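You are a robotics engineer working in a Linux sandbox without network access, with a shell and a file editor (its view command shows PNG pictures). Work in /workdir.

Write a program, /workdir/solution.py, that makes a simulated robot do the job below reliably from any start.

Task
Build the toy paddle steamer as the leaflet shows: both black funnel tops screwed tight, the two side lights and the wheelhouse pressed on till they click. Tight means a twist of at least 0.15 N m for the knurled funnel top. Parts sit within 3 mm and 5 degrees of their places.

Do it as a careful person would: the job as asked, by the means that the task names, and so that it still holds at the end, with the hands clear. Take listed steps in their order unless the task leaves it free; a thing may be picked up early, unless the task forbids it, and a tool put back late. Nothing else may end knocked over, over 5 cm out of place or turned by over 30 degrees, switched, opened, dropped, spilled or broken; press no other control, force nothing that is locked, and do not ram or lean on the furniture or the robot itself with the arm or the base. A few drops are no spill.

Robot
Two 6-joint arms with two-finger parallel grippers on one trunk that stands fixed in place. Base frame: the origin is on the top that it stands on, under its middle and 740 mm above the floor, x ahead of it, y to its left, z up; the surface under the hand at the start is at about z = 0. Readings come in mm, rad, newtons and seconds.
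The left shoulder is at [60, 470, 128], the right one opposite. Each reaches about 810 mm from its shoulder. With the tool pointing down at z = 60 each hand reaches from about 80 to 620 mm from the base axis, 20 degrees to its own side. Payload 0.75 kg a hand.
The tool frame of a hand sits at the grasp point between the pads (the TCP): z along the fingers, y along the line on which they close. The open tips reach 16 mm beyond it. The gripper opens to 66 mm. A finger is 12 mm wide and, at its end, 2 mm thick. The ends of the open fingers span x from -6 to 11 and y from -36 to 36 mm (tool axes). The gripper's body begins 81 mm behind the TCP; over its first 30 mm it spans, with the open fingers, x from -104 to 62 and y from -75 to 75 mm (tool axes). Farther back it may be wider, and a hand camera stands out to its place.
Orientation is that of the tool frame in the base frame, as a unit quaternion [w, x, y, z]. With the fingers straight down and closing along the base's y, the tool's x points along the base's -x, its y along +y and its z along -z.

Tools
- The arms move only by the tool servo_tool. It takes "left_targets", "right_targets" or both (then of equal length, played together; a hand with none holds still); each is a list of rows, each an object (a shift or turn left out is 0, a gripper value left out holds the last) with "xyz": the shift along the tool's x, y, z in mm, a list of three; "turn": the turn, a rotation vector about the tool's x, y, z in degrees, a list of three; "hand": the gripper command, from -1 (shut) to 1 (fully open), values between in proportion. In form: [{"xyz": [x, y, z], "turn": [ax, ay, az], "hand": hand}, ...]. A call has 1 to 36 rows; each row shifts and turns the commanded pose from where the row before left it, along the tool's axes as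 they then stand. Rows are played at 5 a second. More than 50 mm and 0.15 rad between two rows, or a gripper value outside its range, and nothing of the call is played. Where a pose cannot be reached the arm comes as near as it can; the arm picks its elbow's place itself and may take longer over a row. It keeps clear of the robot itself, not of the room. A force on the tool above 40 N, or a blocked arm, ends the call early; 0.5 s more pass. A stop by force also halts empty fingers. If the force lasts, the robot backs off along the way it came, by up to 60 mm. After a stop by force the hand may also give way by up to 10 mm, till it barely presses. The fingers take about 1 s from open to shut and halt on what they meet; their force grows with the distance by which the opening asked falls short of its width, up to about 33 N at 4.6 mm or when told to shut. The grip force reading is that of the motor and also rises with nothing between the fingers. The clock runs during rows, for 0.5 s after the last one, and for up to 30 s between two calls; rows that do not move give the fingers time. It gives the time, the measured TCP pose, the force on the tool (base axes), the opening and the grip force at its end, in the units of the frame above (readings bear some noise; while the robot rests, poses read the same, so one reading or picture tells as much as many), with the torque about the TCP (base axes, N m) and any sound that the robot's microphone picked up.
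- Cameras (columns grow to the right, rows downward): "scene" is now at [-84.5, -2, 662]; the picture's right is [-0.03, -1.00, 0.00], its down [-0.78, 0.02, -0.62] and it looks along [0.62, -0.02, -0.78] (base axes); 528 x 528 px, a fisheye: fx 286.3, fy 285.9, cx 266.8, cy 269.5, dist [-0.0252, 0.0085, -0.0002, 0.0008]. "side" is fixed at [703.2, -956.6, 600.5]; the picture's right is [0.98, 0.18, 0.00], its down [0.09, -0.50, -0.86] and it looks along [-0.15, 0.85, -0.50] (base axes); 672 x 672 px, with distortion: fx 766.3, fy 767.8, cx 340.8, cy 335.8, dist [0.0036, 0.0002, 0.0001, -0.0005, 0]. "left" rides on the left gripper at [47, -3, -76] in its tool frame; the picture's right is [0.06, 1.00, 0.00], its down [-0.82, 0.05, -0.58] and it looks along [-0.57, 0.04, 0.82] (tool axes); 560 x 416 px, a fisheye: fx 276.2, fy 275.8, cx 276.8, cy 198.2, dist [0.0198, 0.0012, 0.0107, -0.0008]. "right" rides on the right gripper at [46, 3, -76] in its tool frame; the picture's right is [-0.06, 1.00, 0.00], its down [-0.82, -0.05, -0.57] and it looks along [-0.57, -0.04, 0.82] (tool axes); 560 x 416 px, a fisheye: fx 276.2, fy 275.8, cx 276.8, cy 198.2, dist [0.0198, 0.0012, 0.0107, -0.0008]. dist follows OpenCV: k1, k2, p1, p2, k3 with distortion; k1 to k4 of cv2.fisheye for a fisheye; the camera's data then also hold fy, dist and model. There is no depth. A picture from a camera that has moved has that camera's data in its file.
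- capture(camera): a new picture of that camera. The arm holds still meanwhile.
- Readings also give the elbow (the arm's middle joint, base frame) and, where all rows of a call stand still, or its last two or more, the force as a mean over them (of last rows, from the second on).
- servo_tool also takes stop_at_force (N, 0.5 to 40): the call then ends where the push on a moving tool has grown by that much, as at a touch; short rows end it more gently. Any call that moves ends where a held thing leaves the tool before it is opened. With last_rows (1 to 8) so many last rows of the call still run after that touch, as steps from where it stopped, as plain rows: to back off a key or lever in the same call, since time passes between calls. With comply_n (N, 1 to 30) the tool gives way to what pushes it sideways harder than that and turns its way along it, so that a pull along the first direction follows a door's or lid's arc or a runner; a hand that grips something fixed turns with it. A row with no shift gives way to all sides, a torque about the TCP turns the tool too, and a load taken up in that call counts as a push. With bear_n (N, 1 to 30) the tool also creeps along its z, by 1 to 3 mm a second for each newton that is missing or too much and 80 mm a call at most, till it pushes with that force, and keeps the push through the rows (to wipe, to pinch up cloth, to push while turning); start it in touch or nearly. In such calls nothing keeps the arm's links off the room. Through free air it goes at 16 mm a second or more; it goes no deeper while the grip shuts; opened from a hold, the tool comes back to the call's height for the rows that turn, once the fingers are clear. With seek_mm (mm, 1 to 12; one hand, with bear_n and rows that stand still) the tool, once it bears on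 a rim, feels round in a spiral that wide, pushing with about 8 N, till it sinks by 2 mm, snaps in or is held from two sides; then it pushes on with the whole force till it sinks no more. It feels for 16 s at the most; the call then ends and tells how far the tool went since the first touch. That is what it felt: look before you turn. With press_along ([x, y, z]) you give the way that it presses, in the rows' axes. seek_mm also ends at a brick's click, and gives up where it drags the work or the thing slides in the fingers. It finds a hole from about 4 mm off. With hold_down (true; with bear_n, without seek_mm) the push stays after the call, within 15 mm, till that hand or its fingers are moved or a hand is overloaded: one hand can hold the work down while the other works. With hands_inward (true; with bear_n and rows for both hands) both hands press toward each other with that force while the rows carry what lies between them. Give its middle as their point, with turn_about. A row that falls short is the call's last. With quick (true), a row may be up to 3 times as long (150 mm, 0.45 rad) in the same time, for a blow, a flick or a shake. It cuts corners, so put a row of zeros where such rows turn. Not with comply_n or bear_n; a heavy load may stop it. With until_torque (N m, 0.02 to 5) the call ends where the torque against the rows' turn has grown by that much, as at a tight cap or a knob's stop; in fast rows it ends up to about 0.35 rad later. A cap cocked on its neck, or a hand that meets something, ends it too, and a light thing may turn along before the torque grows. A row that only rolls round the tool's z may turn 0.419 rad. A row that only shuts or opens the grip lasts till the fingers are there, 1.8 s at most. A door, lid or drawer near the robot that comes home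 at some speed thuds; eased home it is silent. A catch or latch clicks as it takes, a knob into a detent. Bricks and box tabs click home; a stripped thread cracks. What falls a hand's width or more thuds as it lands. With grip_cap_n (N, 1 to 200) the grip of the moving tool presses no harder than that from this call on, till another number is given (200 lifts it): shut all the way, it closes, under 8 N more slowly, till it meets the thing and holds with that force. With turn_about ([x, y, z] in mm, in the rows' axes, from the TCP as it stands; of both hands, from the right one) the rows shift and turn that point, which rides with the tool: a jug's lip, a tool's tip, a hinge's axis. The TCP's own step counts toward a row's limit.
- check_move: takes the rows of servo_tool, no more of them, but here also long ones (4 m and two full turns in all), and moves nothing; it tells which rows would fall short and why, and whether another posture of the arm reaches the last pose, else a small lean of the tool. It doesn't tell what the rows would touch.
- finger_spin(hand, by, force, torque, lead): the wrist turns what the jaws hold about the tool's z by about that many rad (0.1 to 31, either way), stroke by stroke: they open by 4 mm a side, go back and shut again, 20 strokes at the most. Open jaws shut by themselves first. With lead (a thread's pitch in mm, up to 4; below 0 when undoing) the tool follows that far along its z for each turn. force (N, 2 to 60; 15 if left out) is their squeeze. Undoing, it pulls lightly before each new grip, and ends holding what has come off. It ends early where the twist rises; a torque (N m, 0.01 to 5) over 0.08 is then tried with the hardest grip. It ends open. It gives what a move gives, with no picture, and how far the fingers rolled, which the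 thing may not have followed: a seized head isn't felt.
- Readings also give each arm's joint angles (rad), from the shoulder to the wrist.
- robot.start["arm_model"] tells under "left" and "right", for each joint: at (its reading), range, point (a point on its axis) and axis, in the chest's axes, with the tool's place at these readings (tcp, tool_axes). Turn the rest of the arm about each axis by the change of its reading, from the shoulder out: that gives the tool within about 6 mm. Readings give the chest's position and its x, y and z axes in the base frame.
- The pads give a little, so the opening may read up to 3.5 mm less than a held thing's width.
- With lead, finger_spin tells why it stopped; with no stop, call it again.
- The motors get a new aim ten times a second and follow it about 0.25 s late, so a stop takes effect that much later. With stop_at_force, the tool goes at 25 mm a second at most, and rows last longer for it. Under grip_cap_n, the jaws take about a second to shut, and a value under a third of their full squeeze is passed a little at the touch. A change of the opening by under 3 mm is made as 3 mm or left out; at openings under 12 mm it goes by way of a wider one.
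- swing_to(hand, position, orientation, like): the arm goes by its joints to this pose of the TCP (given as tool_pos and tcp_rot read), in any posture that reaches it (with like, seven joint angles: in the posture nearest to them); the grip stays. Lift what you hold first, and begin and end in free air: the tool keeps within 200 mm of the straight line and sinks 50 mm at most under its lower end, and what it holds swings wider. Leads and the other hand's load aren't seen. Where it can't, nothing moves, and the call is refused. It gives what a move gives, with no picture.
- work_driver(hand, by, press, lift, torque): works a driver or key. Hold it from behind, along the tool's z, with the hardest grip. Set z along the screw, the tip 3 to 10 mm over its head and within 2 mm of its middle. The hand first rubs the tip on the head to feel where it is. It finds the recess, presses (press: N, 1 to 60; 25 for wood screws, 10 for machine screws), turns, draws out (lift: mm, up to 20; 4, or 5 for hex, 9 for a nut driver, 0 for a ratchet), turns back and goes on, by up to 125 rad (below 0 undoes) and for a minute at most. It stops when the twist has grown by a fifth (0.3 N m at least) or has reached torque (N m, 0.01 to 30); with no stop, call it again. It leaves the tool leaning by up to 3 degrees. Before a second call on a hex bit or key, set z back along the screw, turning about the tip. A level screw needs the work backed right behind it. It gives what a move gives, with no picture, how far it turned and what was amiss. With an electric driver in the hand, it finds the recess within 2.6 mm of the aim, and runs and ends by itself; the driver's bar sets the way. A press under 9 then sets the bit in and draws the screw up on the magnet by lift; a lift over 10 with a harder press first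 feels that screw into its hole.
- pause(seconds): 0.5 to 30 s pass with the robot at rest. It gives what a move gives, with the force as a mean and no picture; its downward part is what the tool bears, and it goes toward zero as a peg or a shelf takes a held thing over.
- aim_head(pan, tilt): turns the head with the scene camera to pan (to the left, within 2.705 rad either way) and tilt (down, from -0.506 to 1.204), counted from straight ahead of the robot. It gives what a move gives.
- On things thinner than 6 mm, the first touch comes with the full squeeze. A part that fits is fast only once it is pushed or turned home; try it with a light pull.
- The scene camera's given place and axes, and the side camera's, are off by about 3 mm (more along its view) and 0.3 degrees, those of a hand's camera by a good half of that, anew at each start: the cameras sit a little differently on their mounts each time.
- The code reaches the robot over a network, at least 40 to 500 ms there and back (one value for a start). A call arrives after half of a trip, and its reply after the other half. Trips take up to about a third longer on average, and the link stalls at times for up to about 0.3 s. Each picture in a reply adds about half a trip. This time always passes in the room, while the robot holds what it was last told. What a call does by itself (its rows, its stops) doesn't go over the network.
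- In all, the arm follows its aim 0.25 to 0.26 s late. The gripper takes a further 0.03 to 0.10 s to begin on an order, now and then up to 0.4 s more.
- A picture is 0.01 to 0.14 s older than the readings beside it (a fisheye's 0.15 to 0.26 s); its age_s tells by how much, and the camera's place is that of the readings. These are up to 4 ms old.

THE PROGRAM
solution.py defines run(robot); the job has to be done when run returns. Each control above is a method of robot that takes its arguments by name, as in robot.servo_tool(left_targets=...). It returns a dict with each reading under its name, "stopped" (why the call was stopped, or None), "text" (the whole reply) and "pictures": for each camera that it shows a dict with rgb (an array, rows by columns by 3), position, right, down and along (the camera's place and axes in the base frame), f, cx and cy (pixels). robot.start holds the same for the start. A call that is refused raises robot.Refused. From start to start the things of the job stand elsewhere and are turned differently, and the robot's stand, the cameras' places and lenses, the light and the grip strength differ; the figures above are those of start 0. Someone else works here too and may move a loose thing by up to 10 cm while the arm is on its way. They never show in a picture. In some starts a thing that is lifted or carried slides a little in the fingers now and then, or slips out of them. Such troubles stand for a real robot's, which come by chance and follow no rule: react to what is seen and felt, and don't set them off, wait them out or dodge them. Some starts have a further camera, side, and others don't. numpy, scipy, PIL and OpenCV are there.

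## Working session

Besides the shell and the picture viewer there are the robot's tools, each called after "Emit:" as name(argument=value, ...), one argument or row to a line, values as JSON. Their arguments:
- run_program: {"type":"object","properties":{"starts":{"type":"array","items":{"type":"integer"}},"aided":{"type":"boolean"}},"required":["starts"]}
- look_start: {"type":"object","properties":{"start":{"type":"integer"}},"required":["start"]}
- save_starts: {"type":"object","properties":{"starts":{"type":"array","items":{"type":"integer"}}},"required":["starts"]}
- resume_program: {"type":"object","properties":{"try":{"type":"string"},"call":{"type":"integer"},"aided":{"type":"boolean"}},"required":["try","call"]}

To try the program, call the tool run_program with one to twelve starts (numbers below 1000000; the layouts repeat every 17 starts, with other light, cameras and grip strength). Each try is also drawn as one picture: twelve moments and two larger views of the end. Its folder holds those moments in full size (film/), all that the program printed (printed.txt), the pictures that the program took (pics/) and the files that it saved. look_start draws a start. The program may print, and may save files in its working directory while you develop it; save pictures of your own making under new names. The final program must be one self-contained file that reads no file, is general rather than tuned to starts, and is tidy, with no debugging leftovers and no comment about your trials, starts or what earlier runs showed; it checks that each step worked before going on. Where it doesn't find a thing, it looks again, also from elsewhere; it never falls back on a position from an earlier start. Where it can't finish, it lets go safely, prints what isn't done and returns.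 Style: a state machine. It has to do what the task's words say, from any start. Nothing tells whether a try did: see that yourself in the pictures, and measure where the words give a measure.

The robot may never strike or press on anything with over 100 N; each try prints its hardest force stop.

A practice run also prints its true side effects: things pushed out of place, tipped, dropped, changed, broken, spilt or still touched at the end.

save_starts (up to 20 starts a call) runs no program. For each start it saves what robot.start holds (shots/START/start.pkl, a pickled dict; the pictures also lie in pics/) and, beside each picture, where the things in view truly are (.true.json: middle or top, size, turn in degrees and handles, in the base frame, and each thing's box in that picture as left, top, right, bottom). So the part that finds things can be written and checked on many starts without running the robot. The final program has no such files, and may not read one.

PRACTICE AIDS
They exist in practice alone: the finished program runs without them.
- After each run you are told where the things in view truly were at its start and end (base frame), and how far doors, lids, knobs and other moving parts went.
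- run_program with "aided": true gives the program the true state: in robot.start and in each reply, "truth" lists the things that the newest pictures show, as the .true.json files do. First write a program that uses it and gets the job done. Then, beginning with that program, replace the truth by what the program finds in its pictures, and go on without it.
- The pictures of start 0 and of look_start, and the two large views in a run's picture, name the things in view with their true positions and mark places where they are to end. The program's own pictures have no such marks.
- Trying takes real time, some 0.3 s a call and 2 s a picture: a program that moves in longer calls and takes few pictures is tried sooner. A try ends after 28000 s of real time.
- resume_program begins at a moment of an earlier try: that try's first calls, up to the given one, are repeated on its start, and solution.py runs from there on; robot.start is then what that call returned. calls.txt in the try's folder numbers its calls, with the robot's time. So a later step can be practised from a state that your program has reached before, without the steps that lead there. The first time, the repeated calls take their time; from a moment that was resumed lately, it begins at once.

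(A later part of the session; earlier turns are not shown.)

```bash
cd /workdir; cat src/f_belief.py src/g_arm.py src/i_world.py
```

```text
# ---------------------------------------------------------------------------
# Belief: one Kalman filter over the arms' errors, the cameras and all things
# ---------------------------------------------------------------------------

class Belief:
    """The joint uncertainty of all frames; each frame keeps its own best guess."""

    def __init__(self):
        self.frames = []
        self.cov = np.zeros((0, 0))

    def enrol(self, frame):
        self.frames.append(frame)
        self.cov = np.pad(self.cov, (0, 6))
        return slice(len(self.cov) - 6, len(self.cov))

    def relative(self, thing, camera):
        """How the errors move a thing, about its own origin, in a camera's axes."""
        about = twist_map(thing.pose()[:3, 3], camera.pose()[:3, :3])
        return np.linalg.solve(about, thing.slope() - camera.slope())

    def learn(self, slope, noise, weight, pull):
        """Takes in a measurement of slope @ errors, given as information matrix and vector.

        A large correction leaves a little doubt behind, as the slopes hold only nearby.
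        """
        shared = self.cov @ slope.T
        gain = shared @ np.linalg.inv(np.eye(len(slope)) + weight @ (slope @ shared + noise))
        self.cov -= gain @ weight @ shared.T
        self.cov = (self.cov + self.cov.T) / 2
        change = gain @ pull
        self.cov += np.diag((0.06 * change) ** 2)
        for frame in self.frames:
            frame.nudge(change[frame.span])


class Frame:
    """An uncertain pose, relative to a parent frame or to the robot's base."""

    def __init__(self, belief, parent=None, local=np.eye(4), sigma=0.0):
        self.belief, self.span = belief, belief.enrol(self)
        self.put(parent, local, sigma)

    def put(self, parent, local, sigma, axes=np.eye(3)):
        self.parent, self.local = parent, local
        self.belief.cov[self.span] = self.belief.cov[:, self.span] = 0
        self.loosen(sigma, axes)

    def loosen(self, sigma, axes=np.eye(3)):
        root = twist_map(np.zeros(3), axes) * sigma
        self.belief.cov[self.span, self.span] += root @ root.T

    def pose(self):
        return self.local if self.parent is None else self.parent.pose() @ self.local

    def rides_on(self, other):
        return self.parent is not None and (self.parent is other or self.parent.rides_on(other))

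    def slope(self):
        """How the errors move this frame, as a twist about the base origin."""
        above = np.eye(4) if self.parent is None else self.parent.pose()
        slope = np.zeros((6, len(self.belief.cov))) if self.parent is None else self.parent.slope()
        slope[:, self.span] = self.own_slope(above)
        return slope

    def own_slope(self, above):
        return twist_map(apply(above, self.local[:3, 3]), above[:3, :3])

    def nudge(self, change):
        self.local = nudged(self.local, change)


class Thing(Frame):
    def __init__(self, belief, name, kind):
        super().__init__(belief)
        self.name, self.kind = name, kind
        self.found = False

    def placed(self):
        return self.kind.shape, self.pose()


def sigmas(shift, angle):
    return np.r_[np.broadcast_to(shift, 3), np.broadcast_to(angle, 3)].astype(float)


# ---------------------------------------------------------------------------
# The arms: kinematics, bulk, and what is known of their errors
# ---------------------------------------------------------------------------

UPPER_ARM, FOREARM, HAND = np.array([59.5, 0, 300]), 300.0, 199.8
LOWEST = np.array([-2.2, -1.7, 0.45, -2.9, 0.3, -2.9])
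HIGHEST = np.array([2.2, 1.17, 2.9, 2.9, 2.08, 2.9])
STIFFNESS = np.array([43, 265, 227, 10.4, 90, 10.4]) * 1000
WANDER = sigmas(0.5, 0.0018)
FULL_OPENING = 66.0


def chain(q):
    """The frames of the six joints and of the tool, from the shoulder."""
    frames, T = [], np.eye(4)
    links = [(0, 0, 0), (0, 0, 0), UPPER_ARM, (0, 0, FOREARM), (0, 0, 0), (0, 0, 0)]
    for joint, (axis, link) in enumerate(zip((2, 1, 1, 2, 1, 2), links)):
        T = T @ pose(link) @ turn(axis, q[..., joint])
        frames.append(T)
    return frames + [T @ pose((0, 0, HAND))]


def joint_twists(frames):
    """Each joint's motion as a twist about the origin, one column for each."""
    axes = np.array([T[:3, axis] for T, axis in zip(frames, (2, 1, 1, 2, 1, 2))])
    return np.hstack([np.cross([T[:3, 3] for T in frames[:6]], axes), axes]).T


def solve(T):
    """Joint angles for tool poses given from the shoulder; the elbow is straight where they are too far."""
    wrist = T[..., :3, 3] - HAND * T[..., :3, 2]
    upper, crook = norm(UPPER_ARM), np.arctan2(UPPER_ARM[0], UPPER_ARM[2])
    bend = np.arccos(np.clip(((wrist ** 2).sum(-1) - upper ** 2 - FOREARM ** 2) / (2 * upper * FOREARM), -1, 1))
    swivel = heading(wrist)
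    shoulder = (np.arctan2(np.hypot(wrist[..., 0], wrist[..., 1]), wrist[..., 2]) - crook
                - np.arctan2(FOREARM * np.sin(bend), upper + FOREARM * np.cos(bend)))
    M = turn(1, -shoulder - bend - crook) @ turn(2, -swivel) @ T
    return np.stack([swivel, shoulder, bend + crook, np.arctan2(M[..., 1, 2], M[..., 0, 2]),
                     np.arccos(np.clip(M[..., 2, 2], -1, 1)), np.arctan2(M[..., 2, 1], -M[..., 2, 0])], -1)


# A finger's sections: (z, least x, most x, inner y, outer y), with y counted from the opening.
FINGER = np.array([(16, -1.6, 8.6, 0, 0.1), (-14, -12.7, 14.2, 3.1, 14.5), (-40, -22.3, 19.1, 5.7, 27),
                   (-46, -27.5, 27, 6.6, 28.5), (-81, -22, 25, 8, 28.5)])
HAND_BOXES = [((-25, 22), (-75, 75), (-108, -81)), ((-38, 18), (-30, 30), (-170, -87)),
              ((-22, 22), (-32, 32), (-222, -170)), ((-114, -61), (-23, 23), (-139, -93)),
              ((-65, -35), (-12, 12), (-135, -112)), ((42, 62), (-10, 10), (-94, -74)),
              ((20, 50), (-10, 10), (-110, -88))]


def finger_blocks(side, opening, tip_paint, margin):
    corners = [[(x, side * (y + opening / 2), row[0]) for x in row[1:3] for y in row[3:]] for row in FINGER]
    return [Block(corners[0] + corners[1], tip_paint, margin=margin, spacing=1),
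            Block(corners[1] + corners[2], UNSEEN, margin=margin, spacing=20),
            Block(corners[2] + corners[3] + corners[4], UNSEEN, margin=2 * margin, spacing=20)]


def hand_balls():
    """Balls (x, y, z, radius, side) that cover the hand; a side of +1 or -1 moves with that finger."""
    balls = []
    for z in (15.4, 11, 5, -2, -10, -19, -29, -40, -52, -68):
        low, high, inner, outer = (np.interp(-z, -FINGER[:, 0], FINGER[:, k]) for k in range(1, 5))
        radius = max(1, (outer - inner) / 2)
        for x in np.linspace(low + radius, high - radius, 2 if z > 6 else 3):
            balls += [(x, side * (inner + radius), z - max(0, z + radius - 16), radius, side) for side in (-1, 1)]
    for spans in HAND_BOXES:
        half = min(14, *((high - low) / 2 for low, high in spans))
        steps = [np.linspace(low + half, high - half, int((high - low) / (1.7 * half) + 0.3)) for low, high in spans]
        balls += [(*centre, 1.2 * half, 0) for centre in zip(*grid(*steps))]
    return np.array(balls)


BALLS = hand_balls()
PALM = Shape(*(box(*spans, UNSEEN, spacing=30) for spans in HAND_BOXES))
FINGERS = {side: Shape(*finger_blocks(side, 0, UNSEEN, 0.6)) for side in (-1, 1)}
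OPEN_FINGERS = Shape(*finger_blocks(-1, FULL_OPENING, BLACK, 0), *finger_blocks(1, FULL_OPENING, BLACK, 0))
LINK = Shape(rod(36, -30, 320, UNSEEN, spacing=30))
LINK_BALLS = np.outer(np.linspace(50, 300, 6), UP)
UPPER_LINK = turn(1, np.arctan2(UPPER_ARM[0], UPPER_ARM[2]))


def hand_centres(opening):
    """The balls' centres in the tool's frame, for one opening or for many."""
    return BALLS[:, :3] + np.multiply.outer(opening, np.outer(BALLS[:, 4], [0, 0.5, 0]))


class Joints(Frame):
    """The tool's pose from the shoulder: joint angles as read, plus unknown offsets."""

    def __init__(self, belief, base):
        super().__init__(belief, base, sigma=np.array([0.025, 0.025, 0.03, 0.05, 0.05, 0.05]))
        self.read, self.offset = np.zeros(6), np.zeros(6)

    def own_slope(self, above):
        return joint_twists([above @ T for T in chain(self.read + self.offset)])

    def nudge(self, change):
        self.offset = self.offset + change
        self.local = chain(self.read + self.offset)[6]


class Arm:
    """Where an arm, its tool and its camera truly are; angles are counted as the motors read them."""

    def __init__(self, belief, name, start):
        self.name, self.side = name, 1 if name == "left" else -1
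        self.shoulder = pose((60, 470 * self.side, 128))
        self.base = Frame(belief, None, self.shoulder, sigmas(5, 0.01))
        self.joints = Joints(belief, self.base)
        self.tool = Frame(belief, self.joints, sigma=WANDER)
        mount = inverse(self.read_pose(start)) @ camera_pose(start["pictures"][name])
        self.camera = Frame(belief, self.tool, mount, sigmas(2, 0.005))
        self.mount = mount
        self.held, self.calibrated = None, False
        self.note(start)

    def read_pose(self, reply):
        w, x, y, z = reply[self.name + "_tcp_rot"]
        return pose(reply[self.name + "_tool_pos"], Rotation.from_quat([x, y, z, w]).as_matrix())

    def note(self, reply):
        self.width, self.readings = reply[self.name + "_width"], reply[self.name + "_joint angles"]
        self.note_pose(self.read_pose(reply))

    def note_pose(self, read_pose):
        """Takes a new reading; what the arm's model misses is forgotten as the posture changes."""
        q = solve(inverse(self.shoulder) @ read_pose)
        kept = np.exp(-(norm(q - self.joints.read) / 0.5) ** 1.3)
        self.joints.read = q
        self.joints.nudge(0)
        tool, cov = self.tool, self.tool.belief.cov
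        tool.local = nudged(np.eye(4), kept * difference(tool.local, np.eye(4)))
        cov[tool.span] *= kept
        cov[:, tool.span] *= kept
        tool.loosen(WANDER * np.sqrt(1 - kept ** 2))

    @property
    def q(self):
        return self.joints.read

    def angles(self, T):
        """The readings at which the tool truly has these poses."""
        return solve(inverse(self.base.local) @ T @ inverse(self.tool.local)) - self.joints.offset

    def frames(self, q):
        """The true frames of the upper arm, the forearm and the tool at these readings."""
        frames = chain(q + self.joints.offset)
        return [self.base.local @ T for T in (frames[1] @ UPPER_LINK, frames[2], frames[6] @ self.tool.local)]

    def reaches(self, q):
        return ((q > LOWEST) & (q < HIGHEST)).all(-1) & (q[..., 2] + self.joints.offset[2] > 0.4)

    def placed(self):
        upper, fore, tool = self.frames(self.q)
        return [(LINK, upper), (LINK, fore), (PALM, tool)] + [
            (shape, tool @ pose((0, side * self.width / 2, 0))) for side, shape in FINGERS.items()]


# ---------------------------------------------------------------------------
# The world as the robot knows it
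# ---------------------------------------------------------------------------

class World:
    def __init__(self, start):
        self.belief = Belief()
        self.arms = [Arm(self.belief, name, start) for name in ("left", "right")]
        self.head = Frame(self.belief, sigma=sigmas(3.5, 0.006))
        self.things = {name: Thing(self.belief, name, kind) for name, kind in THINGS.items()}
        self.hull = self.things["hull"]
        self.gains = {}

    def other(self, arm):
        return self.arms[self.arms[0] is arm]

    def known(self, *left_out):
        return [thing for thing in self.things.values()
                if thing.found and thing not in left_out and (self.hull.found or not thing.rides_on(self.hull))]

    def family(self, thing):
        """A thing and all that rides on it."""
        return [thing] + [other for other in self.things.values() if other.found and other.rides_on(thing)]

    def body(self, thing):
        return [(member.kind.shape, inverse(thing.pose()) @ member.pose()) for member in self.family(thing)]

    def placed(self, *left_out):
        return [thing.placed() for thing in self.known(*left_out)]

    def seat(self, step):
        """Where a step's part belongs, even if the part that carries it is not on the boat yet."""
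        base = self.things[step.base]
        if base is self.hull or base.rides_on(self.hull):
            return base.pose() @ step.seat
        return self.seat(next(earlier for earlier in STEPS if earlier.part == step.base)) @ step.seat

    def likely_place(self, thing):
        """Where a thing was last, or else the middle of the tray for things of its size."""
        if thing.pose()[:3, 3].any():
            return np.r_[apply(thing.pose(), thing.kind.shape.centre)[:2], 15]
        tray = self.things["big tray" if thing.kind.large or thing.kind in (BOILER, WHEEL) else "small tray"]
        return np.r_[tray.pose()[:2, 3], 15] if tray.found and thing is not self.hull else np.array([500.0, 0, 15])

    def arm_shapes(self):
        return [pair for arm in self.arms for pair in arm.placed()]

    def floor(self, place):
        """The height of the table, tray or boat on which something at this place would lie."""
        below = [thing.placed() for thing in self.known()
                 if thing.kind in (SMALL_TRAY, BIG_TRAY, HULL) or thing.rides_on(self.hull)]
        rays = unit(np.array([(x, y, -1000.0) for x in (-7, 0, 7) for y in (-7, 0, 7)]))
        return np.median(1000 - np.minimum(Hits(below, np.r_[place[:2], 1000], rays).depth, 1000))

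    def view(self, name, data):
        """Takes in a picture from the head's camera or a hand's."""
        picture = Picture(data)
        arm = next((arm for arm in self.arms if arm.name == name), None)
        if arm:
            arm.note_pose(picture.read_pose @ inverse(arm.mount))
            camera = arm.camera
        else:
            camera = self.head
            camera.put(None, picture.read_pose, sigmas(3.5, 0.006))
        self.gains[name] = picture.balance(camera.pose(), self.gains.get(name, np.ones(3)))
        view = View(self, camera, picture)
        if arm and not arm.calibrated and arm.width > FULL_OPENING - 0.5:
            view.calibrate(arm)
        return view
```

```bash
cd /workdir; cat src/h_see.py
```

```text
# ---------------------------------------------------------------------------
# Seeing: fitting the things' shapes to a picture
# ---------------------------------------------------------------------------

ROUGH_SHAPES = [kind.shape for kind in FURNITURE]
FEWEST_EDGES = 12


class Fit:
    """The pose near a guess at which a shape best fits a picture.

    The body lists that shape and what rides on it, each with its pose on the first.
    Twists are about the shape's origin, in the camera's axes; cov says how far to search.
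    """

    def __init__(self, picture, camera, body, guess, others, cov, prior=None):
        self.picture, self.camera, self.body, self.others = picture, camera, body, others
        self.guess = inverse(camera) @ guess
        self.twist, self.score, self.count = np.zeros(6), 0.0, 0
        self.outline = self.trace(2.5)
        blur = self.blur(self.outline, cov) if len(self.outline) >= FEWEST_EDGES else 0
        if blur > 1.5:
            self.search(cov)
            self.outline = self.trace(2.5)
        if len(self.outline) >= FEWEST_EDGES:
            self.refine(cov if prior is None else prior, min(blur, self.size() / 4))

    def pose(self):
        return self.camera @ nudged(self.guess, self.twist)

    def trace(self, spacing):
        placed = [(shape, self.pose() @ T) for shape, T in self.body]
        return Outline(self.picture, self.camera, placed + self.others, spacing)

    def size(self):
        return np.sqrt(self.outline.pixels.var(0).sum())

    def slopes(self, outline):
        slopes = outline.slopes()
        return np.hstack([slopes, np.cross(outline.seen_at - self.guess[:3, 3] - self.twist[:3], slopes)])

    def blur(self, outline, cov):
        """How many pixels the edges may be off."""
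        slopes = self.slopes(outline)
        return np.sqrt(np.percentile(((slopes @ cov) * slopes).sum(1), 80))

    def search(self, cov):
        """Narrows a cloud of poses down to those that have the right paints beside the edges."""
        random = np.random.default_rng(0)
        size = self.size()
        outline = self.trace(size / 6) if size > 20 else self.outline
        weight, mean = np.linalg.inv(cov), np.zeros(6)
        for _ in range(9 if len(outline) else 0):
            blur = self.blur(outline, cov)
            if blur < 0.9:
                break
            count = int(np.clip(100 + 900 * blur / size, 150, 900))
            twists = mean + random.standard_normal((count, 6)) @ np.linalg.cholesky(cov).T
            pixels = self.picture.project(apply(nudged(self.guess, twists), outline.points))
            side = max(1.8, min(0.6 * blur, 0.25 * size, 9))
            score = outline.agreement(pixels, side).mean(1) - 0.002 * ((twists @ weight) * twists).sum(1)
            best = twists[np.argsort(score)[-14:]]
            mean, cov = best.mean(0), np.cov(best.T) + 0.06 * cov
        self.twist = mean

    def refine(self, cov, blur):
        """Draws the outline onto the picture's edges, allowing for a shape that looks a little fat or thin."""
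        prior = np.pad(np.linalg.inv(cov), (0, 1))
        prior[6, 6] = 0.3 ** -2
        state = np.r_[self.twist, 0]
        for reach in [reach for reach in (10, 7, 5) if reach < blur] + [4, 3, 2, 2]:
            outline = self.outline
            offsets, sure = outline.measure(reach)
            slopes = np.c_[self.slopes(outline), outline.own[0] * 1.0 - outline.own[1]]
            wanted = offsets + slopes[:, :6] @ state[:6]
            for _ in range(2):
                misfit = wanted - slopes @ state
                weighted = slopes.T * sure / (1 + (misfit / (0.45 * reach)) ** 2) ** 2 / max(0.7, reach / 5) ** 2
                weight, pull = weighted @ slopes, weighted @ wanted
                state = np.linalg.solve(weight + prior, pull)
            self.twist = state[:6]
            outline.move(nudged(self.guess, self.twist))
        self.misfit, self.sure = wanted - slopes @ state, sure
        self.score, self.count = float(np.mean(sure * np.exp(-0.5 * self.misfit ** 2))), len(outline)
        fat = weight[:6, 6] / (weight[6, 6] + prior[6, 6])
        self.weight, self.pull = weight[:6, :6] - np.outer(fat, weight[6, :6]), pull[:6] - fat * pull[6]

    @property
    def good(self):
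        return self.score > (0.27 if self.body[0][0] in ROUGH_SHAPES else 0.36) + 2.5 / max(self.count, 1)


class View:
    """A picture, the frame of the camera that took it, and what can be learnt from the two."""

    def __init__(self, world, camera, picture):
        self.world, self.camera, self.picture = world, camera, picture
        self.fits = {}

    def around(self, thing):
        """All that may hide a thing or lie behind it."""
        return self.world.placed(*self.world.family(thing)) + self.world.arm_shapes()

    def size(self, thing):
        """Roughly how many pixels across a thing shows; 0 if it is out of view."""
        points = apply(inverse(self.camera.pose()) @ thing.pose(), thing.kind.probes)
        pixels = self.picture.project(points)
        pixels = pixels[self.picture.inside(pixels)]
        return np.sqrt(pixels.var(0).sum()) if len(pixels) > 3 else 0

    def learn(self, frame, body, others, rough, cov=None):
        """Fits a body that rides on the frame, and learns from it if the fit is good."""
        belief = self.world.belief
        slope = belief.relative(frame, self.camera)
        rough += norm(frame.pose()[:3, 3] - self.camera.pose()[:3, 3]) / 2000
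        noise = np.diag(sigmas(rough, rough / max(body[0][0].radius, 40)) ** 2)
        prior = slope @ belief.cov @ slope.T + noise
        fit = Fit(self.picture, self.camera.pose(), body, frame.pose(), others,
                  2 * prior if cov is None else cov, prior)
        if fit.good:
            belief.learn(slope, noise, fit.weight, fit.pull)
        return fit

    def follow(self, thing, cov=None):
        self.fits[thing] = self.learn(thing, self.world.body(thing), self.around(thing), thing.kind.rough, cov)
        return self.fits[thing].good

    def calibrate(self, arm):
        """Finds how the camera sits on its mount, from the open fingers."""
        arm.calibrated = self.learn(arm.tool, [(OPEN_FINGERS, np.eye(4))], [], 0.1).good

    def follow_all(self, things):
        sizes = {thing: self.size(thing) for thing in things if thing.found}
        for thing in sorted(sizes, key=lambda thing: (thing.kind in FURNITURE, -sizes[thing])):
            if sizes[thing] > 7:
                self.follow(thing)

    def take_stock(self, arm):
        """Follows what is known, gives up on what is plainly gone, and looks for what is missing."""
        things = [thing for thing in self.world.things.values() if thing.kind not in (EASEL, BIN)]
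        known = [thing for thing in self.world.known() if thing in things]
        self.follow_all(known)
        if self.lost():
            arm.tool.loosen(sigmas(4, 0.02))
            self.follow_all([thing for thing in known if not self.saw(thing)])
        for thing in known:
            if self.missed(thing) and thing.parent is None and thing.kind not in FURNITURE:
                thing.loosen(resting_sigmas(thing.kind, thing.pose(), 4) / (1, 1, 1, 1, 1, 3))
                thing.found = self.follow(thing) or not self.gone(thing)
        self.discover([thing for thing in things if not thing.found])

    def lost(self):
        """Whether most of what should show is missed, so that the camera is not where it is believed to be."""
        things = [thing for thing in self.fits if thing.kind not in FURNITURE]
        return sum(map(self.missed, things)) > max(1, sum(map(self.saw, things)))

    def gone(self, thing):
        """Whether a thing's place is in near and plain view, without the thing."""
        fit = self.fits[thing]
        return fit.score < 0.22 and fit.count > 30 and norm(fit.guess[:3, 3]) < 420

    def reconsider(self, thing):
        """Turns a thing end for end if it fits the picture better that way."""
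        T = thing.pose()
        if not self.saw(thing) or thing.kind.round and abs(T[2, 2]) > 0.5 or thing.kind in (WHEEL, FUNNEL, MAST):
            return False
        pivots = [apply(T, thing.kind.shape.centre)] + [T[:3, 3]] * thing.kind.large
        up = UP if thing.kind.round else T[:3, 2]
        fits = [self.try_pose(thing, pose(p, rot(np.pi * up)) @ pose(-p) @ T, 1.5) for p in pivots]
        best = max(fits, key=lambda fit: fit.score)
        if best.good and best.score > self.try_pose(thing, T, 1.5).score + 0.04:
            self.adopt(thing, best.pose())
            return True
        return False

    def saw(self, thing):
        return thing in self.fits and self.fits[thing].good

    def missed(self, thing):
        """Whether a thing should have shown well, but is not where it is believed to be."""
        return thing in self.fits and self.fits[thing].count > 30 and not self.fits[thing].good

    def blobs(self, paint):
        """Patches of a paint that nothing known accounts for, as (pixel count, rays), the largest first."""
        mask = cv2.morphologyEx(np.uint8(self.picture.match[paint] > 0.5), cv2.MORPH_OPEN, np.ones((2, 2), np.uint8))
        if paint == TEAL:
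            mask = cv2.morphologyEx(mask, cv2.MORPH_CLOSE, np.ones((15, 15), np.uint8))
        _, labels, stats, _ = cv2.connectedComponentsWithStats(mask)
        for label in np.argsort(-stats[1:, 4])[:25] + 1:
            v, u = np.nonzero(labels == label)
            if len(u) < 12:
                break
            sample = np.random.default_rng(0).choice(len(u), min(len(u), 150), replace=False)
            pixels = np.c_[u, v][sample]
            camera = self.camera.pose()
            rays = self.picture.rays(pixels) @ camera[:3, :3].T
            hits = Hits(self.world.placed() + self.world.arm_shapes(), camera[:3, 3], rays)
            known = np.isin(hits.paint, (paint, UNSEEN, HOLE, PALE)) | ~self.picture.inside(pixels, 0)
            if known.mean() < 0.6 and rays[~known, 2].max() < -0.25:
                yield len(u) * (1 - known.mean()), rays[~known]

    def guesses(self, kind, paint, count, rays):
        """Poses in which a kind of thing would make such a patch."""
        eye = self.camera.pose()[:3, 3]
        x, z, usual_area = kind.patches[paint]
        for rest in kind.rests:
            height, floor = apply(rest, (x, 0, z))[2], 0
            for _ in range(3):
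                points = eye + rays * ((floor + height - eye[2]) / rays[:, 2:])
                middle = points.mean(0)
                floor = self.world.floor(middle)
            area = count * (norm(middle - eye) / self.picture.focal[0]) ** 2
            if not (0.25 < area / usual_area < 2.4 and on_table(middle)):
                continue
            if kind in FURNITURE:
                near = points[points[:, 0] < np.percentile(points[:, 0], 50)]
                yield pose((middle[0] - x, middle[1], 0))
                yield pose(((points.min(0) + points.max(0)) / 2 - (x, 0, 0)) * (1, 1, 0))
                yield pose((near[:, 0].min() - kind.shape.low[0], near[:, 1].mean(), 0))
                continue
            along = heading(np.linalg.svd(points - middle, full_matrices=False)[2][0])
            turns = 1 if kind.round and abs(rest[2, 2]) > 0.5 else 2 if kind.large else 8
            for yaw in along + np.arange(turns) * 2 * np.pi / turns:
                T = turn(2, yaw) @ rest
                yield pose(middle - apply(T, (x, 0, z))) @ T

    def try_pose(self, thing, T, shift):
        """Fits a thing that lies somewhere near a pose."""
        to_camera = twist_map(np.zeros(3), self.camera.pose()[:3, :3].T)
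        root = to_camera * resting_sigmas(thing.kind, T, shift)
        return Fit(self.picture, self.camera.pose(), self.world.body(thing), T, self.around(thing), root @ root.T)

    def adopt(self, thing, T):
        """Takes a thing to rest at about this pose, and fits it there."""
        thing.put(None, T, resting_sigmas(thing.kind, T, 50))
        root = twist_map(np.zeros(3), self.camera.pose()[:3, :3].T) * sigmas(0.3, 0.003)
        thing.found = self.follow(thing, root @ root.T)

    def discover(self, things):
        """Looks for things whose places are not known, the large ones first."""
        for large in (True, False):
            for paint in PAINTS:
                wanted = [thing for thing in things if paint in thing.kind.patches and thing.kind.large == large]
                for count, rays in self.blobs(paint) if any(not thing.found for thing in wanted) else ():
                    kinds = {thing.kind: thing for thing in reversed(wanted) if not thing.found}
                    fits = [(self.try_pose(thing, T, 2 + 0.1 * kind.shape.radius), thing)
                            for kind, thing in kinds.items() for T in self.guesses(kind, paint, count, rays)]
                    fits = [(fit, thing) for fit, thing in fits if self.convincing(fit, thing, rays)]
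                    if fits:
                        fit, thing = max(fits, key=lambda pair: pair[0].score)
                        self.adopt(thing, fit.pose())

    def convincing(self, fit, thing, rays):
        """Whether a fit is good, covers the patch, and leaves the thing outside all others."""
        T = fit.pose()
        if not fit.good or (Hits([(thing.kind.shape, T)], fit.camera[:3, 3], rays).body == 0).mean() < (0.55 if thing.kind in FURNITURE else 0.7):
            return False
        if thing.kind in FURNITURE:
            return True
        room = gaps(self.world.placed(thing), apply(T, thing.kind.probes), 0).min()
        return room > -4 and (thing.kind.large or fit.score > 0.42 + 4 / fit.count)


def resting_sigmas(kind, T, shift):
    """How far a thing that rests on a floor may be from a guess."""
    yaw = 0.001 if kind.round and abs(T[2, 2]) > 0.7 else 0.12 if kind.large else 0.3
    if kind in (DECK, ROOF):
        return sigmas((shift, shift, 5), (0.06, 0.06, yaw))
    if kind.round:
        return sigmas((shift, shift, 0.6), (0.02, 0.02, yaw))
    return sigmas((shift, shift, 0.3), (0.003, 0.003, yaw))
```

```bash
cd /workdir; cat src/j_plan.py src/k_harbour.py
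```

```text
# ---------------------------------------------------------------------------
# Planning: postures, paths, grips and places to set things down
# ---------------------------------------------------------------------------

HAND_RADII = BALLS[:, 3] + np.interp(-BALLS[:, 2], (-5, 80), (0, 4))
BODY_RADII = np.r_[HAND_RADII, np.full(2 * len(LINK_BALLS), 44.0)]
PARKED = solve(pose((300, 0, 110)) @ DOWN)
LIFT, DRAW_IN = np.array([0, -1, 0, 0, 1, 0]), np.array([0, -1, 1, 0, 0, 0])
DETOURS = (0, 0.07, 0.15, 0.27, 0.42)
HOVER, SPARE_TO_TAKE, SPARE_TO_LEAVE = 45.0, 14.0, 9.0
WORST_COST, RESTAGING_COST = 9.0, 3.5


def opened(width, spare):
    return np.minimum(width + spare, FULL_OPENING)


def awkwardness(arm, q):
    """How little the arm likes these postures; infinite where it cannot take them."""
    lean = np.arccos(np.clip(-chain(q + arm.joints.offset)[6][..., 2, 2], -1, 1))
    cost = ((np.maximum(0.8 - q[..., 2], 0) / 0.25) ** 2 + (q[..., 3] / 1.3) ** 2 + (q[..., 5] / 3) ** 2
            + (np.maximum(0.7 - q[..., 4], 0) / 0.3) ** 2 + (np.maximum(q[..., 4] - 1.9, 0) / 0.15) ** 2
            + (np.maximum(np.abs(q[..., 5]) - 2.6, 0) / 0.2) ** 2 + (lean / 0.75) ** 2)
    return np.where(arm.reaches(q), cost, np.inf)


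def crowding(gap):
    """The cost of the gaps that the balls of a hand leave; infinite where they touch."""
    return np.where(gap.min(-1) > 0.8, np.minimum(0.25 * np.exp(-np.maximum(gap, 0) / 2.5).sum(-1), 4), np.inf)


def densely(corners, arm, spacing=7.0):
    """Postures along straight lines between the corners, about so many mm apart."""
    legs = [np.linspace(a, b, 2 + int(norm((b - a) * (600, 600, 400, 250, 250, 120)) / spacing))[1:]
            for a, b in zip(corners, corners[1:])]
    return np.vstack([corners[0]] + legs)


class Carry:
    """How to take a thing, and where to set it down on the way if it cannot go straight to its seat."""

    def __init__(self, arm, thing, costs, onward, stop=None):
        total = costs + onward
        same, number = np.unravel_index(total.argmin(), total.shape)
        self.arm, self.thing, self.stop, self.cost = arm, thing, stop, total.min()
        self.grip, self.width = thing.kind.same[same] @ thing.kind.grips[number], thing.kind.widths[number]


class Planner:
    def __init__(self, world):
        self.world = world

    def balls(self, arm, q, opening):
        upper, fore, tool = arm.frames(q)
        return np.concatenate([apply(tool, hand_centres(opening)), apply(upper, LINK_BALLS), apply(fore, LINK_BALLS)], -2)

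    def gaps(self, centres, radii, placed, most=12.0):
        return np.minimum(gaps(placed, centres, radii, most), centres[..., 2] - radii)

    def rate(self, arm, stages, opening, placed):
        """The cost of each of many moves that lead the tool through the stages."""
        q = arm.angles(np.array(stages))
        cost = awkwardness(arm, q).max(0)
        opening = np.broadcast_to(opening, cost.shape)
        able = cost < WORST_COST
        centres = self.balls(arm, q[:, able], opening[able])
        cost[able] += crowding(self.gaps(centres, BODY_RADII, placed).min(0))
        return np.where(able, cost, np.inf)

    def rate_visits(self, arm, thing, tools, opening, rise):
        """The cost of backing off from each tool pose, and of rising from it."""
        stages = [tools, backed(tools, 20), backed(tools, HOVER), raised(tools, rise / 2), raised(tools, rise)]
        return self.rate(arm, stages, opening, self.world.placed(thing))

    def grip_costs(self, arm, thing, T, spare, rise):
        """The costs of a thing's grips when it is at a pose, for each of its poses that look the same."""
        kind = thing.kind
        opening = opened(kind.widths, spare)
        own = gaps([(kind.shape, np.eye(4))], apply(kind.grips, hand_centres(opening)), HAND_RADII)
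        tools = (T @ kind.same)[:, None] @ kind.grips
        return self.rate_visits(arm, thing, tools, opening, rise) + np.where(own.min(1) > 1, kind.dislikes / 2, np.inf)

    def rise(self, thing):
        """How far a thing has to be lifted to be clear of whatever it lies in."""
        heights = np.arange(0, 150, 5.0)
        points = apply(raised(thing.pose(), heights), thing.kind.probes)
        near = gaps(self.world.placed(thing), points, 0).min(1) < 9
        return max(25.0, heights[near].max(initial=0) + 5)

    def seat_costs(self, arm, step):
        """The least cost of seating a step's part, for each of its grips."""
        thing, seat = self.world.things[step.part], self.world.seat(step)
        costs = np.min([self.grip_costs(arm, thing, raised(seat, drop), SPARE_TO_LEAVE, step.slide + 12 - drop).min(0)
                        + drop / 8 for drop in {0, step.drop / 2, step.drop}], 0)
        return np.where((thing.kind.grips[:, 2, 2] < -0.999) | (step.fastening != SCREWED), costs, np.inf)

    def stops(self, thing):
        """Poses in which a thing could be set down for a new grip: near either arm, and between them."""
        x, y = grid(np.arange(250, 620, 20), np.arange(-700, 701, 20))
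        reach = np.array([np.hypot(x - arm.shoulder[0, 3], y - arm.shoulder[1, 3]) for arm in self.world.arms])
        way = np.hypot(x - thing.pose()[0, 3], y - thing.pose()[1, 3])
        found = []
        for rest in thing.kind.rests:
            for yaw in [0] if thing.kind.round and rest[2, 2] > 0.5 else rad(np.arange(0, 360, 45)):
                poses = pose(np.c_[x, y, 0 * x]) @ turn(2, yaw) @ rest
                probes = thing.kind.probes[::1 + len(thing.kind.probes) // 25]
                room = gaps(self.world.placed(thing), apply(poses, probes), 0, 60.0).min(1)
                for unhandy in (*np.abs(reach - 400), reach.max(0)):
                    cost = np.where(room > 20, 0.3 * unhandy + 0.05 * way - room, np.inf)
                    found += [poses[cost.argmin()]] * bool(cost.min() < np.inf)
        return found

    def carry(self, step):
        """The first leg of the cheapest way to bring a step's part to its seat; None if there is none."""
        arms, thing = self.world.arms, self.world.things[step.part]
        here = [self.grip_costs(arm, thing, thing.pose(), SPARE_TO_TAKE, self.rise(thing)) for arm in arms]
        seat = np.array([self.seat_costs(arm, step) for arm in arms])
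        options = [Carry(arm, thing, here[n], seat[n]) for n, arm in enumerate(arms)]
        if min(option.cost for option in options) > RESTAGING_COST + 1 and seat.min() < np.inf and thing.kind != MAST:
            stops = self.stops(thing)
            there = np.array([[self.grip_costs(arm, thing, stop, SPARE_TO_TAKE, 25).min(0) + (stop[2, 2] < 0.5) / 2
                               for arm in arms] for stop in stops])
            onward = (there + seat).min((1, 2))
            onward = np.minimum(onward, ((there[:, None] + there).min((2, 3)) + onward).min(1) + RESTAGING_COST)
            options += [Carry(arm, thing, here[n], there[k, n] + onward[k] + RESTAGING_COST, stop)
                        for k, stop in enumerate(stops) for n, arm in enumerate(arms)]
        best = min(options, key=lambda option: option.cost)
        return best if best.cost < np.inf else None

    def placing(self, arm, goals, rise):
        """Of poses for the held thing and their costs, the one that suits the hand best; None if none does."""
        thing = arm.held
        poses = np.array([T @ same for T, _ in goals for same in thing.kind.same])
        costs = self.rate_visits(arm, thing, poses @ inverse(thing.local), opened(arm.width, SPARE_TO_LEAVE), rise)
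        costs += np.repeat([cost for _, cost in goals], len(thing.kind.same))
        return poses[costs.argmin()] if costs.min() < np.inf else None

    def viewpoint(self, point, distance, tried=(), arms=None):
        """An arm and a tool pose for a clear look at a point, unlike the camera places already tried."""
        best = np.inf, None, None
        placed = self.world.placed()
        for arm in arms or self.world.arms:
            swing, lean, far = grid(rad(np.arange(-60, 61, 20)), rad(np.arange(0, 56, 9)), distance * np.array([1, 1.3]))
            azimuth = heading(point - arm.shoulder[:3, 3]) + swing
            tools = backed(pose(point) @ turn(2, azimuth) @ turn(1, -lean) @ DOWN, far)
            q = arm.angles(tools)
            eyes = (tools @ arm.camera.local)[:, :3, 3]
            cost = awkwardness(arm, q) + far / distance
            cost += np.where(self.gaps(self.balls(arm, q, FULL_OPENING), BODY_RADII, placed, 25.0).min(1) > 20, 0, np.inf)
            for eye in tried:
                cost += 4 * np.exp(-(np.linalg.norm(eyes - eye, axis=1) / 70) ** 2)
            for k in np.flatnonzero(cost < np.inf):
                sight = point - eyes[k]
                cost[k] += 3 * (Hits(placed, eyes[k], unit(sight)[None]).depth[0] < norm(sight) - 40)
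            if cost.min() < best[0]:
                best = cost.min(), arm, tools[cost.argmin()]
        return best[1:]

    def path(self, arm, goal, opening):
        """Postures, one for each row, that take an arm and its load to a goal; slow where it is tight."""
        world = self.world
        load = [arm.held] if arm.held else []
        placed = world.placed(*load) + world.other(arm).placed()
        floor = 40 if world.things["mast"].found else 100
        radii = np.r_[BODY_RADII, np.full(sum(len(thing.kind.probes) for thing in load), 2.0)]
        lowest = np.where(radii > 40, 0, radii + floor)
        best = -np.inf, None
        for start, end, draw in sorted(zip(*grid(DETOURS, DETOURS, (0, 0.35, 0.7))), key=sum):
            above = [arm.q + start * LIFT, goal + end * LIFT]
            corners = [above[0], above[0] + draw * DRAW_IN, above[1] + draw * DRAW_IN, above[1]]
            q = densely([arm.q, *np.clip(corners, LOWEST - 0.05, HIGHEST), goal], arm)
            tools = arm.frames(q)[2]
            centres = np.concatenate([self.balls(arm, q, opening)]
                                     + [apply(tools @ thing.local, thing.kind.probes) for thing in load], 1)
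            gap = np.minimum(gaps(placed, centres, radii, 60.0), centres[..., 2] - lowest).min(1)
            steps = np.linalg.norm(np.diff(centres, axis=0), axis=2).max(1)
            way = np.r_[0, np.cumsum(steps)]
            needed = np.minimum(18, np.minimum(gap[0] + 0.15 * way, gap[-1] + 0.15 * (way[-1] - way)) - 2.5)
            if (gap - needed).min() > best[0]:
                best = (gap - needed).min(), q, tools, steps / (9 + 0.6 * np.maximum(gap[1:], 0))
            if best[0] >= 0:
                break
        margin, q, tools, rows = best
        turns = np.linalg.norm(rotvec(tools[1:, :3, :3] @ np.swapaxes(tools[:-1, :3, :3], 1, 2)), axis=1)
        clock = np.r_[0, np.cumsum(np.maximum(rows, turns / 0.125) + 1e-6)]
        ticks = np.linspace(0, clock[-1], 2 + int(clock[-1]))[1:]
        return np.array([np.interp(ticks, clock, angles) for angles in q.T]).T if margin > -10 else None


# ---------------------------------------------------------------------------
# Where the hull should lie for the arms to work on it, and how to slide it there
# ---------------------------------------------------------------------------

STATION_SPACING = np.array([12, 12, rad(6)])
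MOVING_COST = 2.5


def footprint():
    half = [(-153, 0), (-153, 24), (-143, 42), (-88, 50), (80, 50), (117, 43), (140, 33), (165, 16), (175, 0)]
    side = np.vstack([np.outer(1 - s, a) + np.outer(s, b) for a, b in zip(half, half[1:])
                      for s in [np.linspace(0, 1, 2 + int(norm(np.subtract(b, a)) / 14))]])
    return np.c_[np.unique(mirrored(side), axis=0), np.zeros(len(np.unique(mirrored(side), axis=0)))]


FOOTPRINT = footprint()


def station_poses(stations):
    """Poses for rows of x, y and heading."""
    return pose(stations * (1, 1, 0)) @ turn(2, stations[..., 2])


class Harbour:
    """The free table round the hull."""

    def __init__(self, world):
        self.world = world
        self.now = self.station(world.hull)
        xs, ys = np.arange(0, 900, 3), np.arange(-750, 751, 3)
        points = np.stack(grid(xs, ys, (3, 16, 30)), -1).reshape(len(xs), len(ys), 3, 3)
        self.free = gaps(world.placed(*world.family(world.hull)), points.astype(float), 0).min(2)

    @staticmethod
    def station(hull):
        T = hull.pose()
        return np.r_[T[:2, 3], heading(T[:3, 0])]

    def room(self, stations):
        cells = np.rint((apply(station_poses(stations), FOOTPRINT)[..., :2] + (0, 750)) / 3).astype(int)
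        cells = np.clip(cells, 0, np.subtract(self.free.shape, 1))
        return self.free[cells[..., 0], cells[..., 1]].min(-1)

    def step_costs(self, stations, step):
        """About how hard a step is with the hull at each station, by how far the hand would have to lean."""
        world, thing = self.world, self.world.things[step.part]
        pinch = (thing.kind.grips[thing.kind.dislikes.argmin()] @ pose((PAD_MIDDLE, 0, 13)))[:3, 3]
        entry = apply(inverse(world.hull.pose()) @ raised(world.seat(step), step.slide + 12), pinch)
        points = apply(station_poses(stations), entry[None])[:, 0]
        upright_reach = np.sqrt(588 ** 2 - (entry[2] + 85) ** 2)
        costs = []
        for arm in world.arms:
            out = points - arm.shoulder[:3, 3]
            beyond = np.maximum(np.hypot(out[:, 0], out[:, 1]) - upright_reach, 0)
            share = np.abs(np.cos(heading(out) - stations[:, 2])) if thing.kind.large else 1
            cost = (beyond / 5) ** 2 if step.fastening == SCREWED else (beyond / (10 + 85 * share)) ** 2
            foreign = thing.found and thing.pose()[1, 3] * arm.side < 0
            costs.append(cost + foreign * (np.inf if thing.kind is MAST else 2 * RESTAGING_COST))
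        return np.min(costs, 0)

    def costs(self, stations, steps):
        """The steps of the present stage count in full, the next one most."""
        stage = HULL_STEPS if steps[0] in HULL_STEPS else TOPSIDE_STEPS
        costs = [self.step_costs(stations, step) for step in steps]
        return 0.3 * costs[0] + sum(np.minimum(cost, 14) if step in stage else 0.15 * np.minimum(cost, 6)
                                    for step, cost in zip(steps, costs))

    def course(self, steps):
        """Hull poses that lead to a much better station for the steps; None if there is none."""
        if self.costs(self.now[None], steps)[0] < MOVING_COST:
            return None
        spans = [np.arange(round((low - at) / spacing), round((high - at) / spacing) + 1) for at, spacing, low, high
                 in zip(self.now, STATION_SPACING, (min(230, self.now[0]), min(-360, self.now[1])),
                        (max(620, self.now[0]), max(360, self.now[1])))]
        cells = np.stack(grid(*spans, np.arange(60)), -1)
        stations = self.now + cells * STATION_SPACING
        room = np.concatenate([self.room(part) for part in np.array_split(stations, 20)])
        start = np.abs(cells).sum(1).argmin()
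        passable = room > min(4, room[start] - 1)
        numbers = np.where(passable, np.arange(len(cells)), -1).reshape(len(spans[0]), len(spans[1]), 60)
        numbers = np.pad(numbers, ((1, 1), (1, 1), (0, 0)), constant_values=-1)
        toll = 1 + (np.maximum(16 - room, 0) / 4) ** 2
        edges = []
        for move in np.stack(grid(*[(-1, 0, 1)] * 3), -1)[:13]:
            others = np.roll(numbers, move, (0, 1, 2))
            a, b = (v[(numbers >= 0) & (others >= 0)] for v in (numbers, others))
            edges.append((norm(move * STATION_SPACING * (1, 1, 150)) * (toll[a] + toll[b]) / 2, a, b))
        lengths, a, b = map(np.concatenate, zip(*edges))
        graph = coo_matrix((lengths, (a, b)), shape=(len(cells), len(cells)))
        ways, before = dijkstra(graph, directed=False, indices=start, return_predecessors=True)
        ends = np.flatnonzero(ways < np.inf)
        costs = self.costs(stations[ends], steps) + ways[ends] / 500 + MOVING_COST * (ends != start)
        route = [ends[costs.argmin()]]
        while route[-1] != start:
            route.append(before[route[-1]])
        if len(route) == 1:
            return None
        course = stations[route[::-1]]
        course[:, 2] = np.unwrap(course[:, 2])
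        for _ in range(6):
            smooth = (course[:-2] + 2 * course[1:-1] + course[2:]) / 4
            better = self.room(smooth) >= np.minimum(self.room(course[1:-1]), 12)
            course[1:-1][better] = smooth[better]
        return station_poses(course)

    def towing(self, planner, course):
        """The grip that can follow the course farthest, and the part of the course that it follows."""
        world = self.world
        handles = [thing for thing in world.family(world.hull) if thing.kind in (HULL, ROOF)]
        others = world.placed(*world.family(world.hull))
        best = np.inf, None, None
        for arm, thing in ((arm, thing) for arm in world.arms for thing in handles):
            costs = planner.grip_costs(arm, thing, thing.pose(), SPARE_TO_TAKE, 25)[0]
            able = np.flatnonzero(costs < np.inf)
            tools = (course @ inverse(world.hull.pose()) @ thing.pose())[:, None] @ thing.kind.grips[able]
            along = planner.rate(arm, [tools], opened(thing.kind.widths[able], SPARE_TO_LEAVE), others)
            leaving = awkwardness(arm, arm.angles(backed(tools, HOVER)))
            left = np.arange(len(course))[::-1, None]
            totals = np.maximum(np.maximum.accumulate(along), leaving) + 0.4 * left + 3 * (left > 0)
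            totals[:2] = np.inf
            onward = np.full(len(costs), np.inf)
            onward[able] = totals.min(0)
            carry = Carry(arm, thing, costs[None], onward)
            if carry.cost < best[0]:
                best = carry.cost, carry, course[:1 + totals[:, (costs + onward)[able].argmin()].argmin()]
        return best[1:]
```

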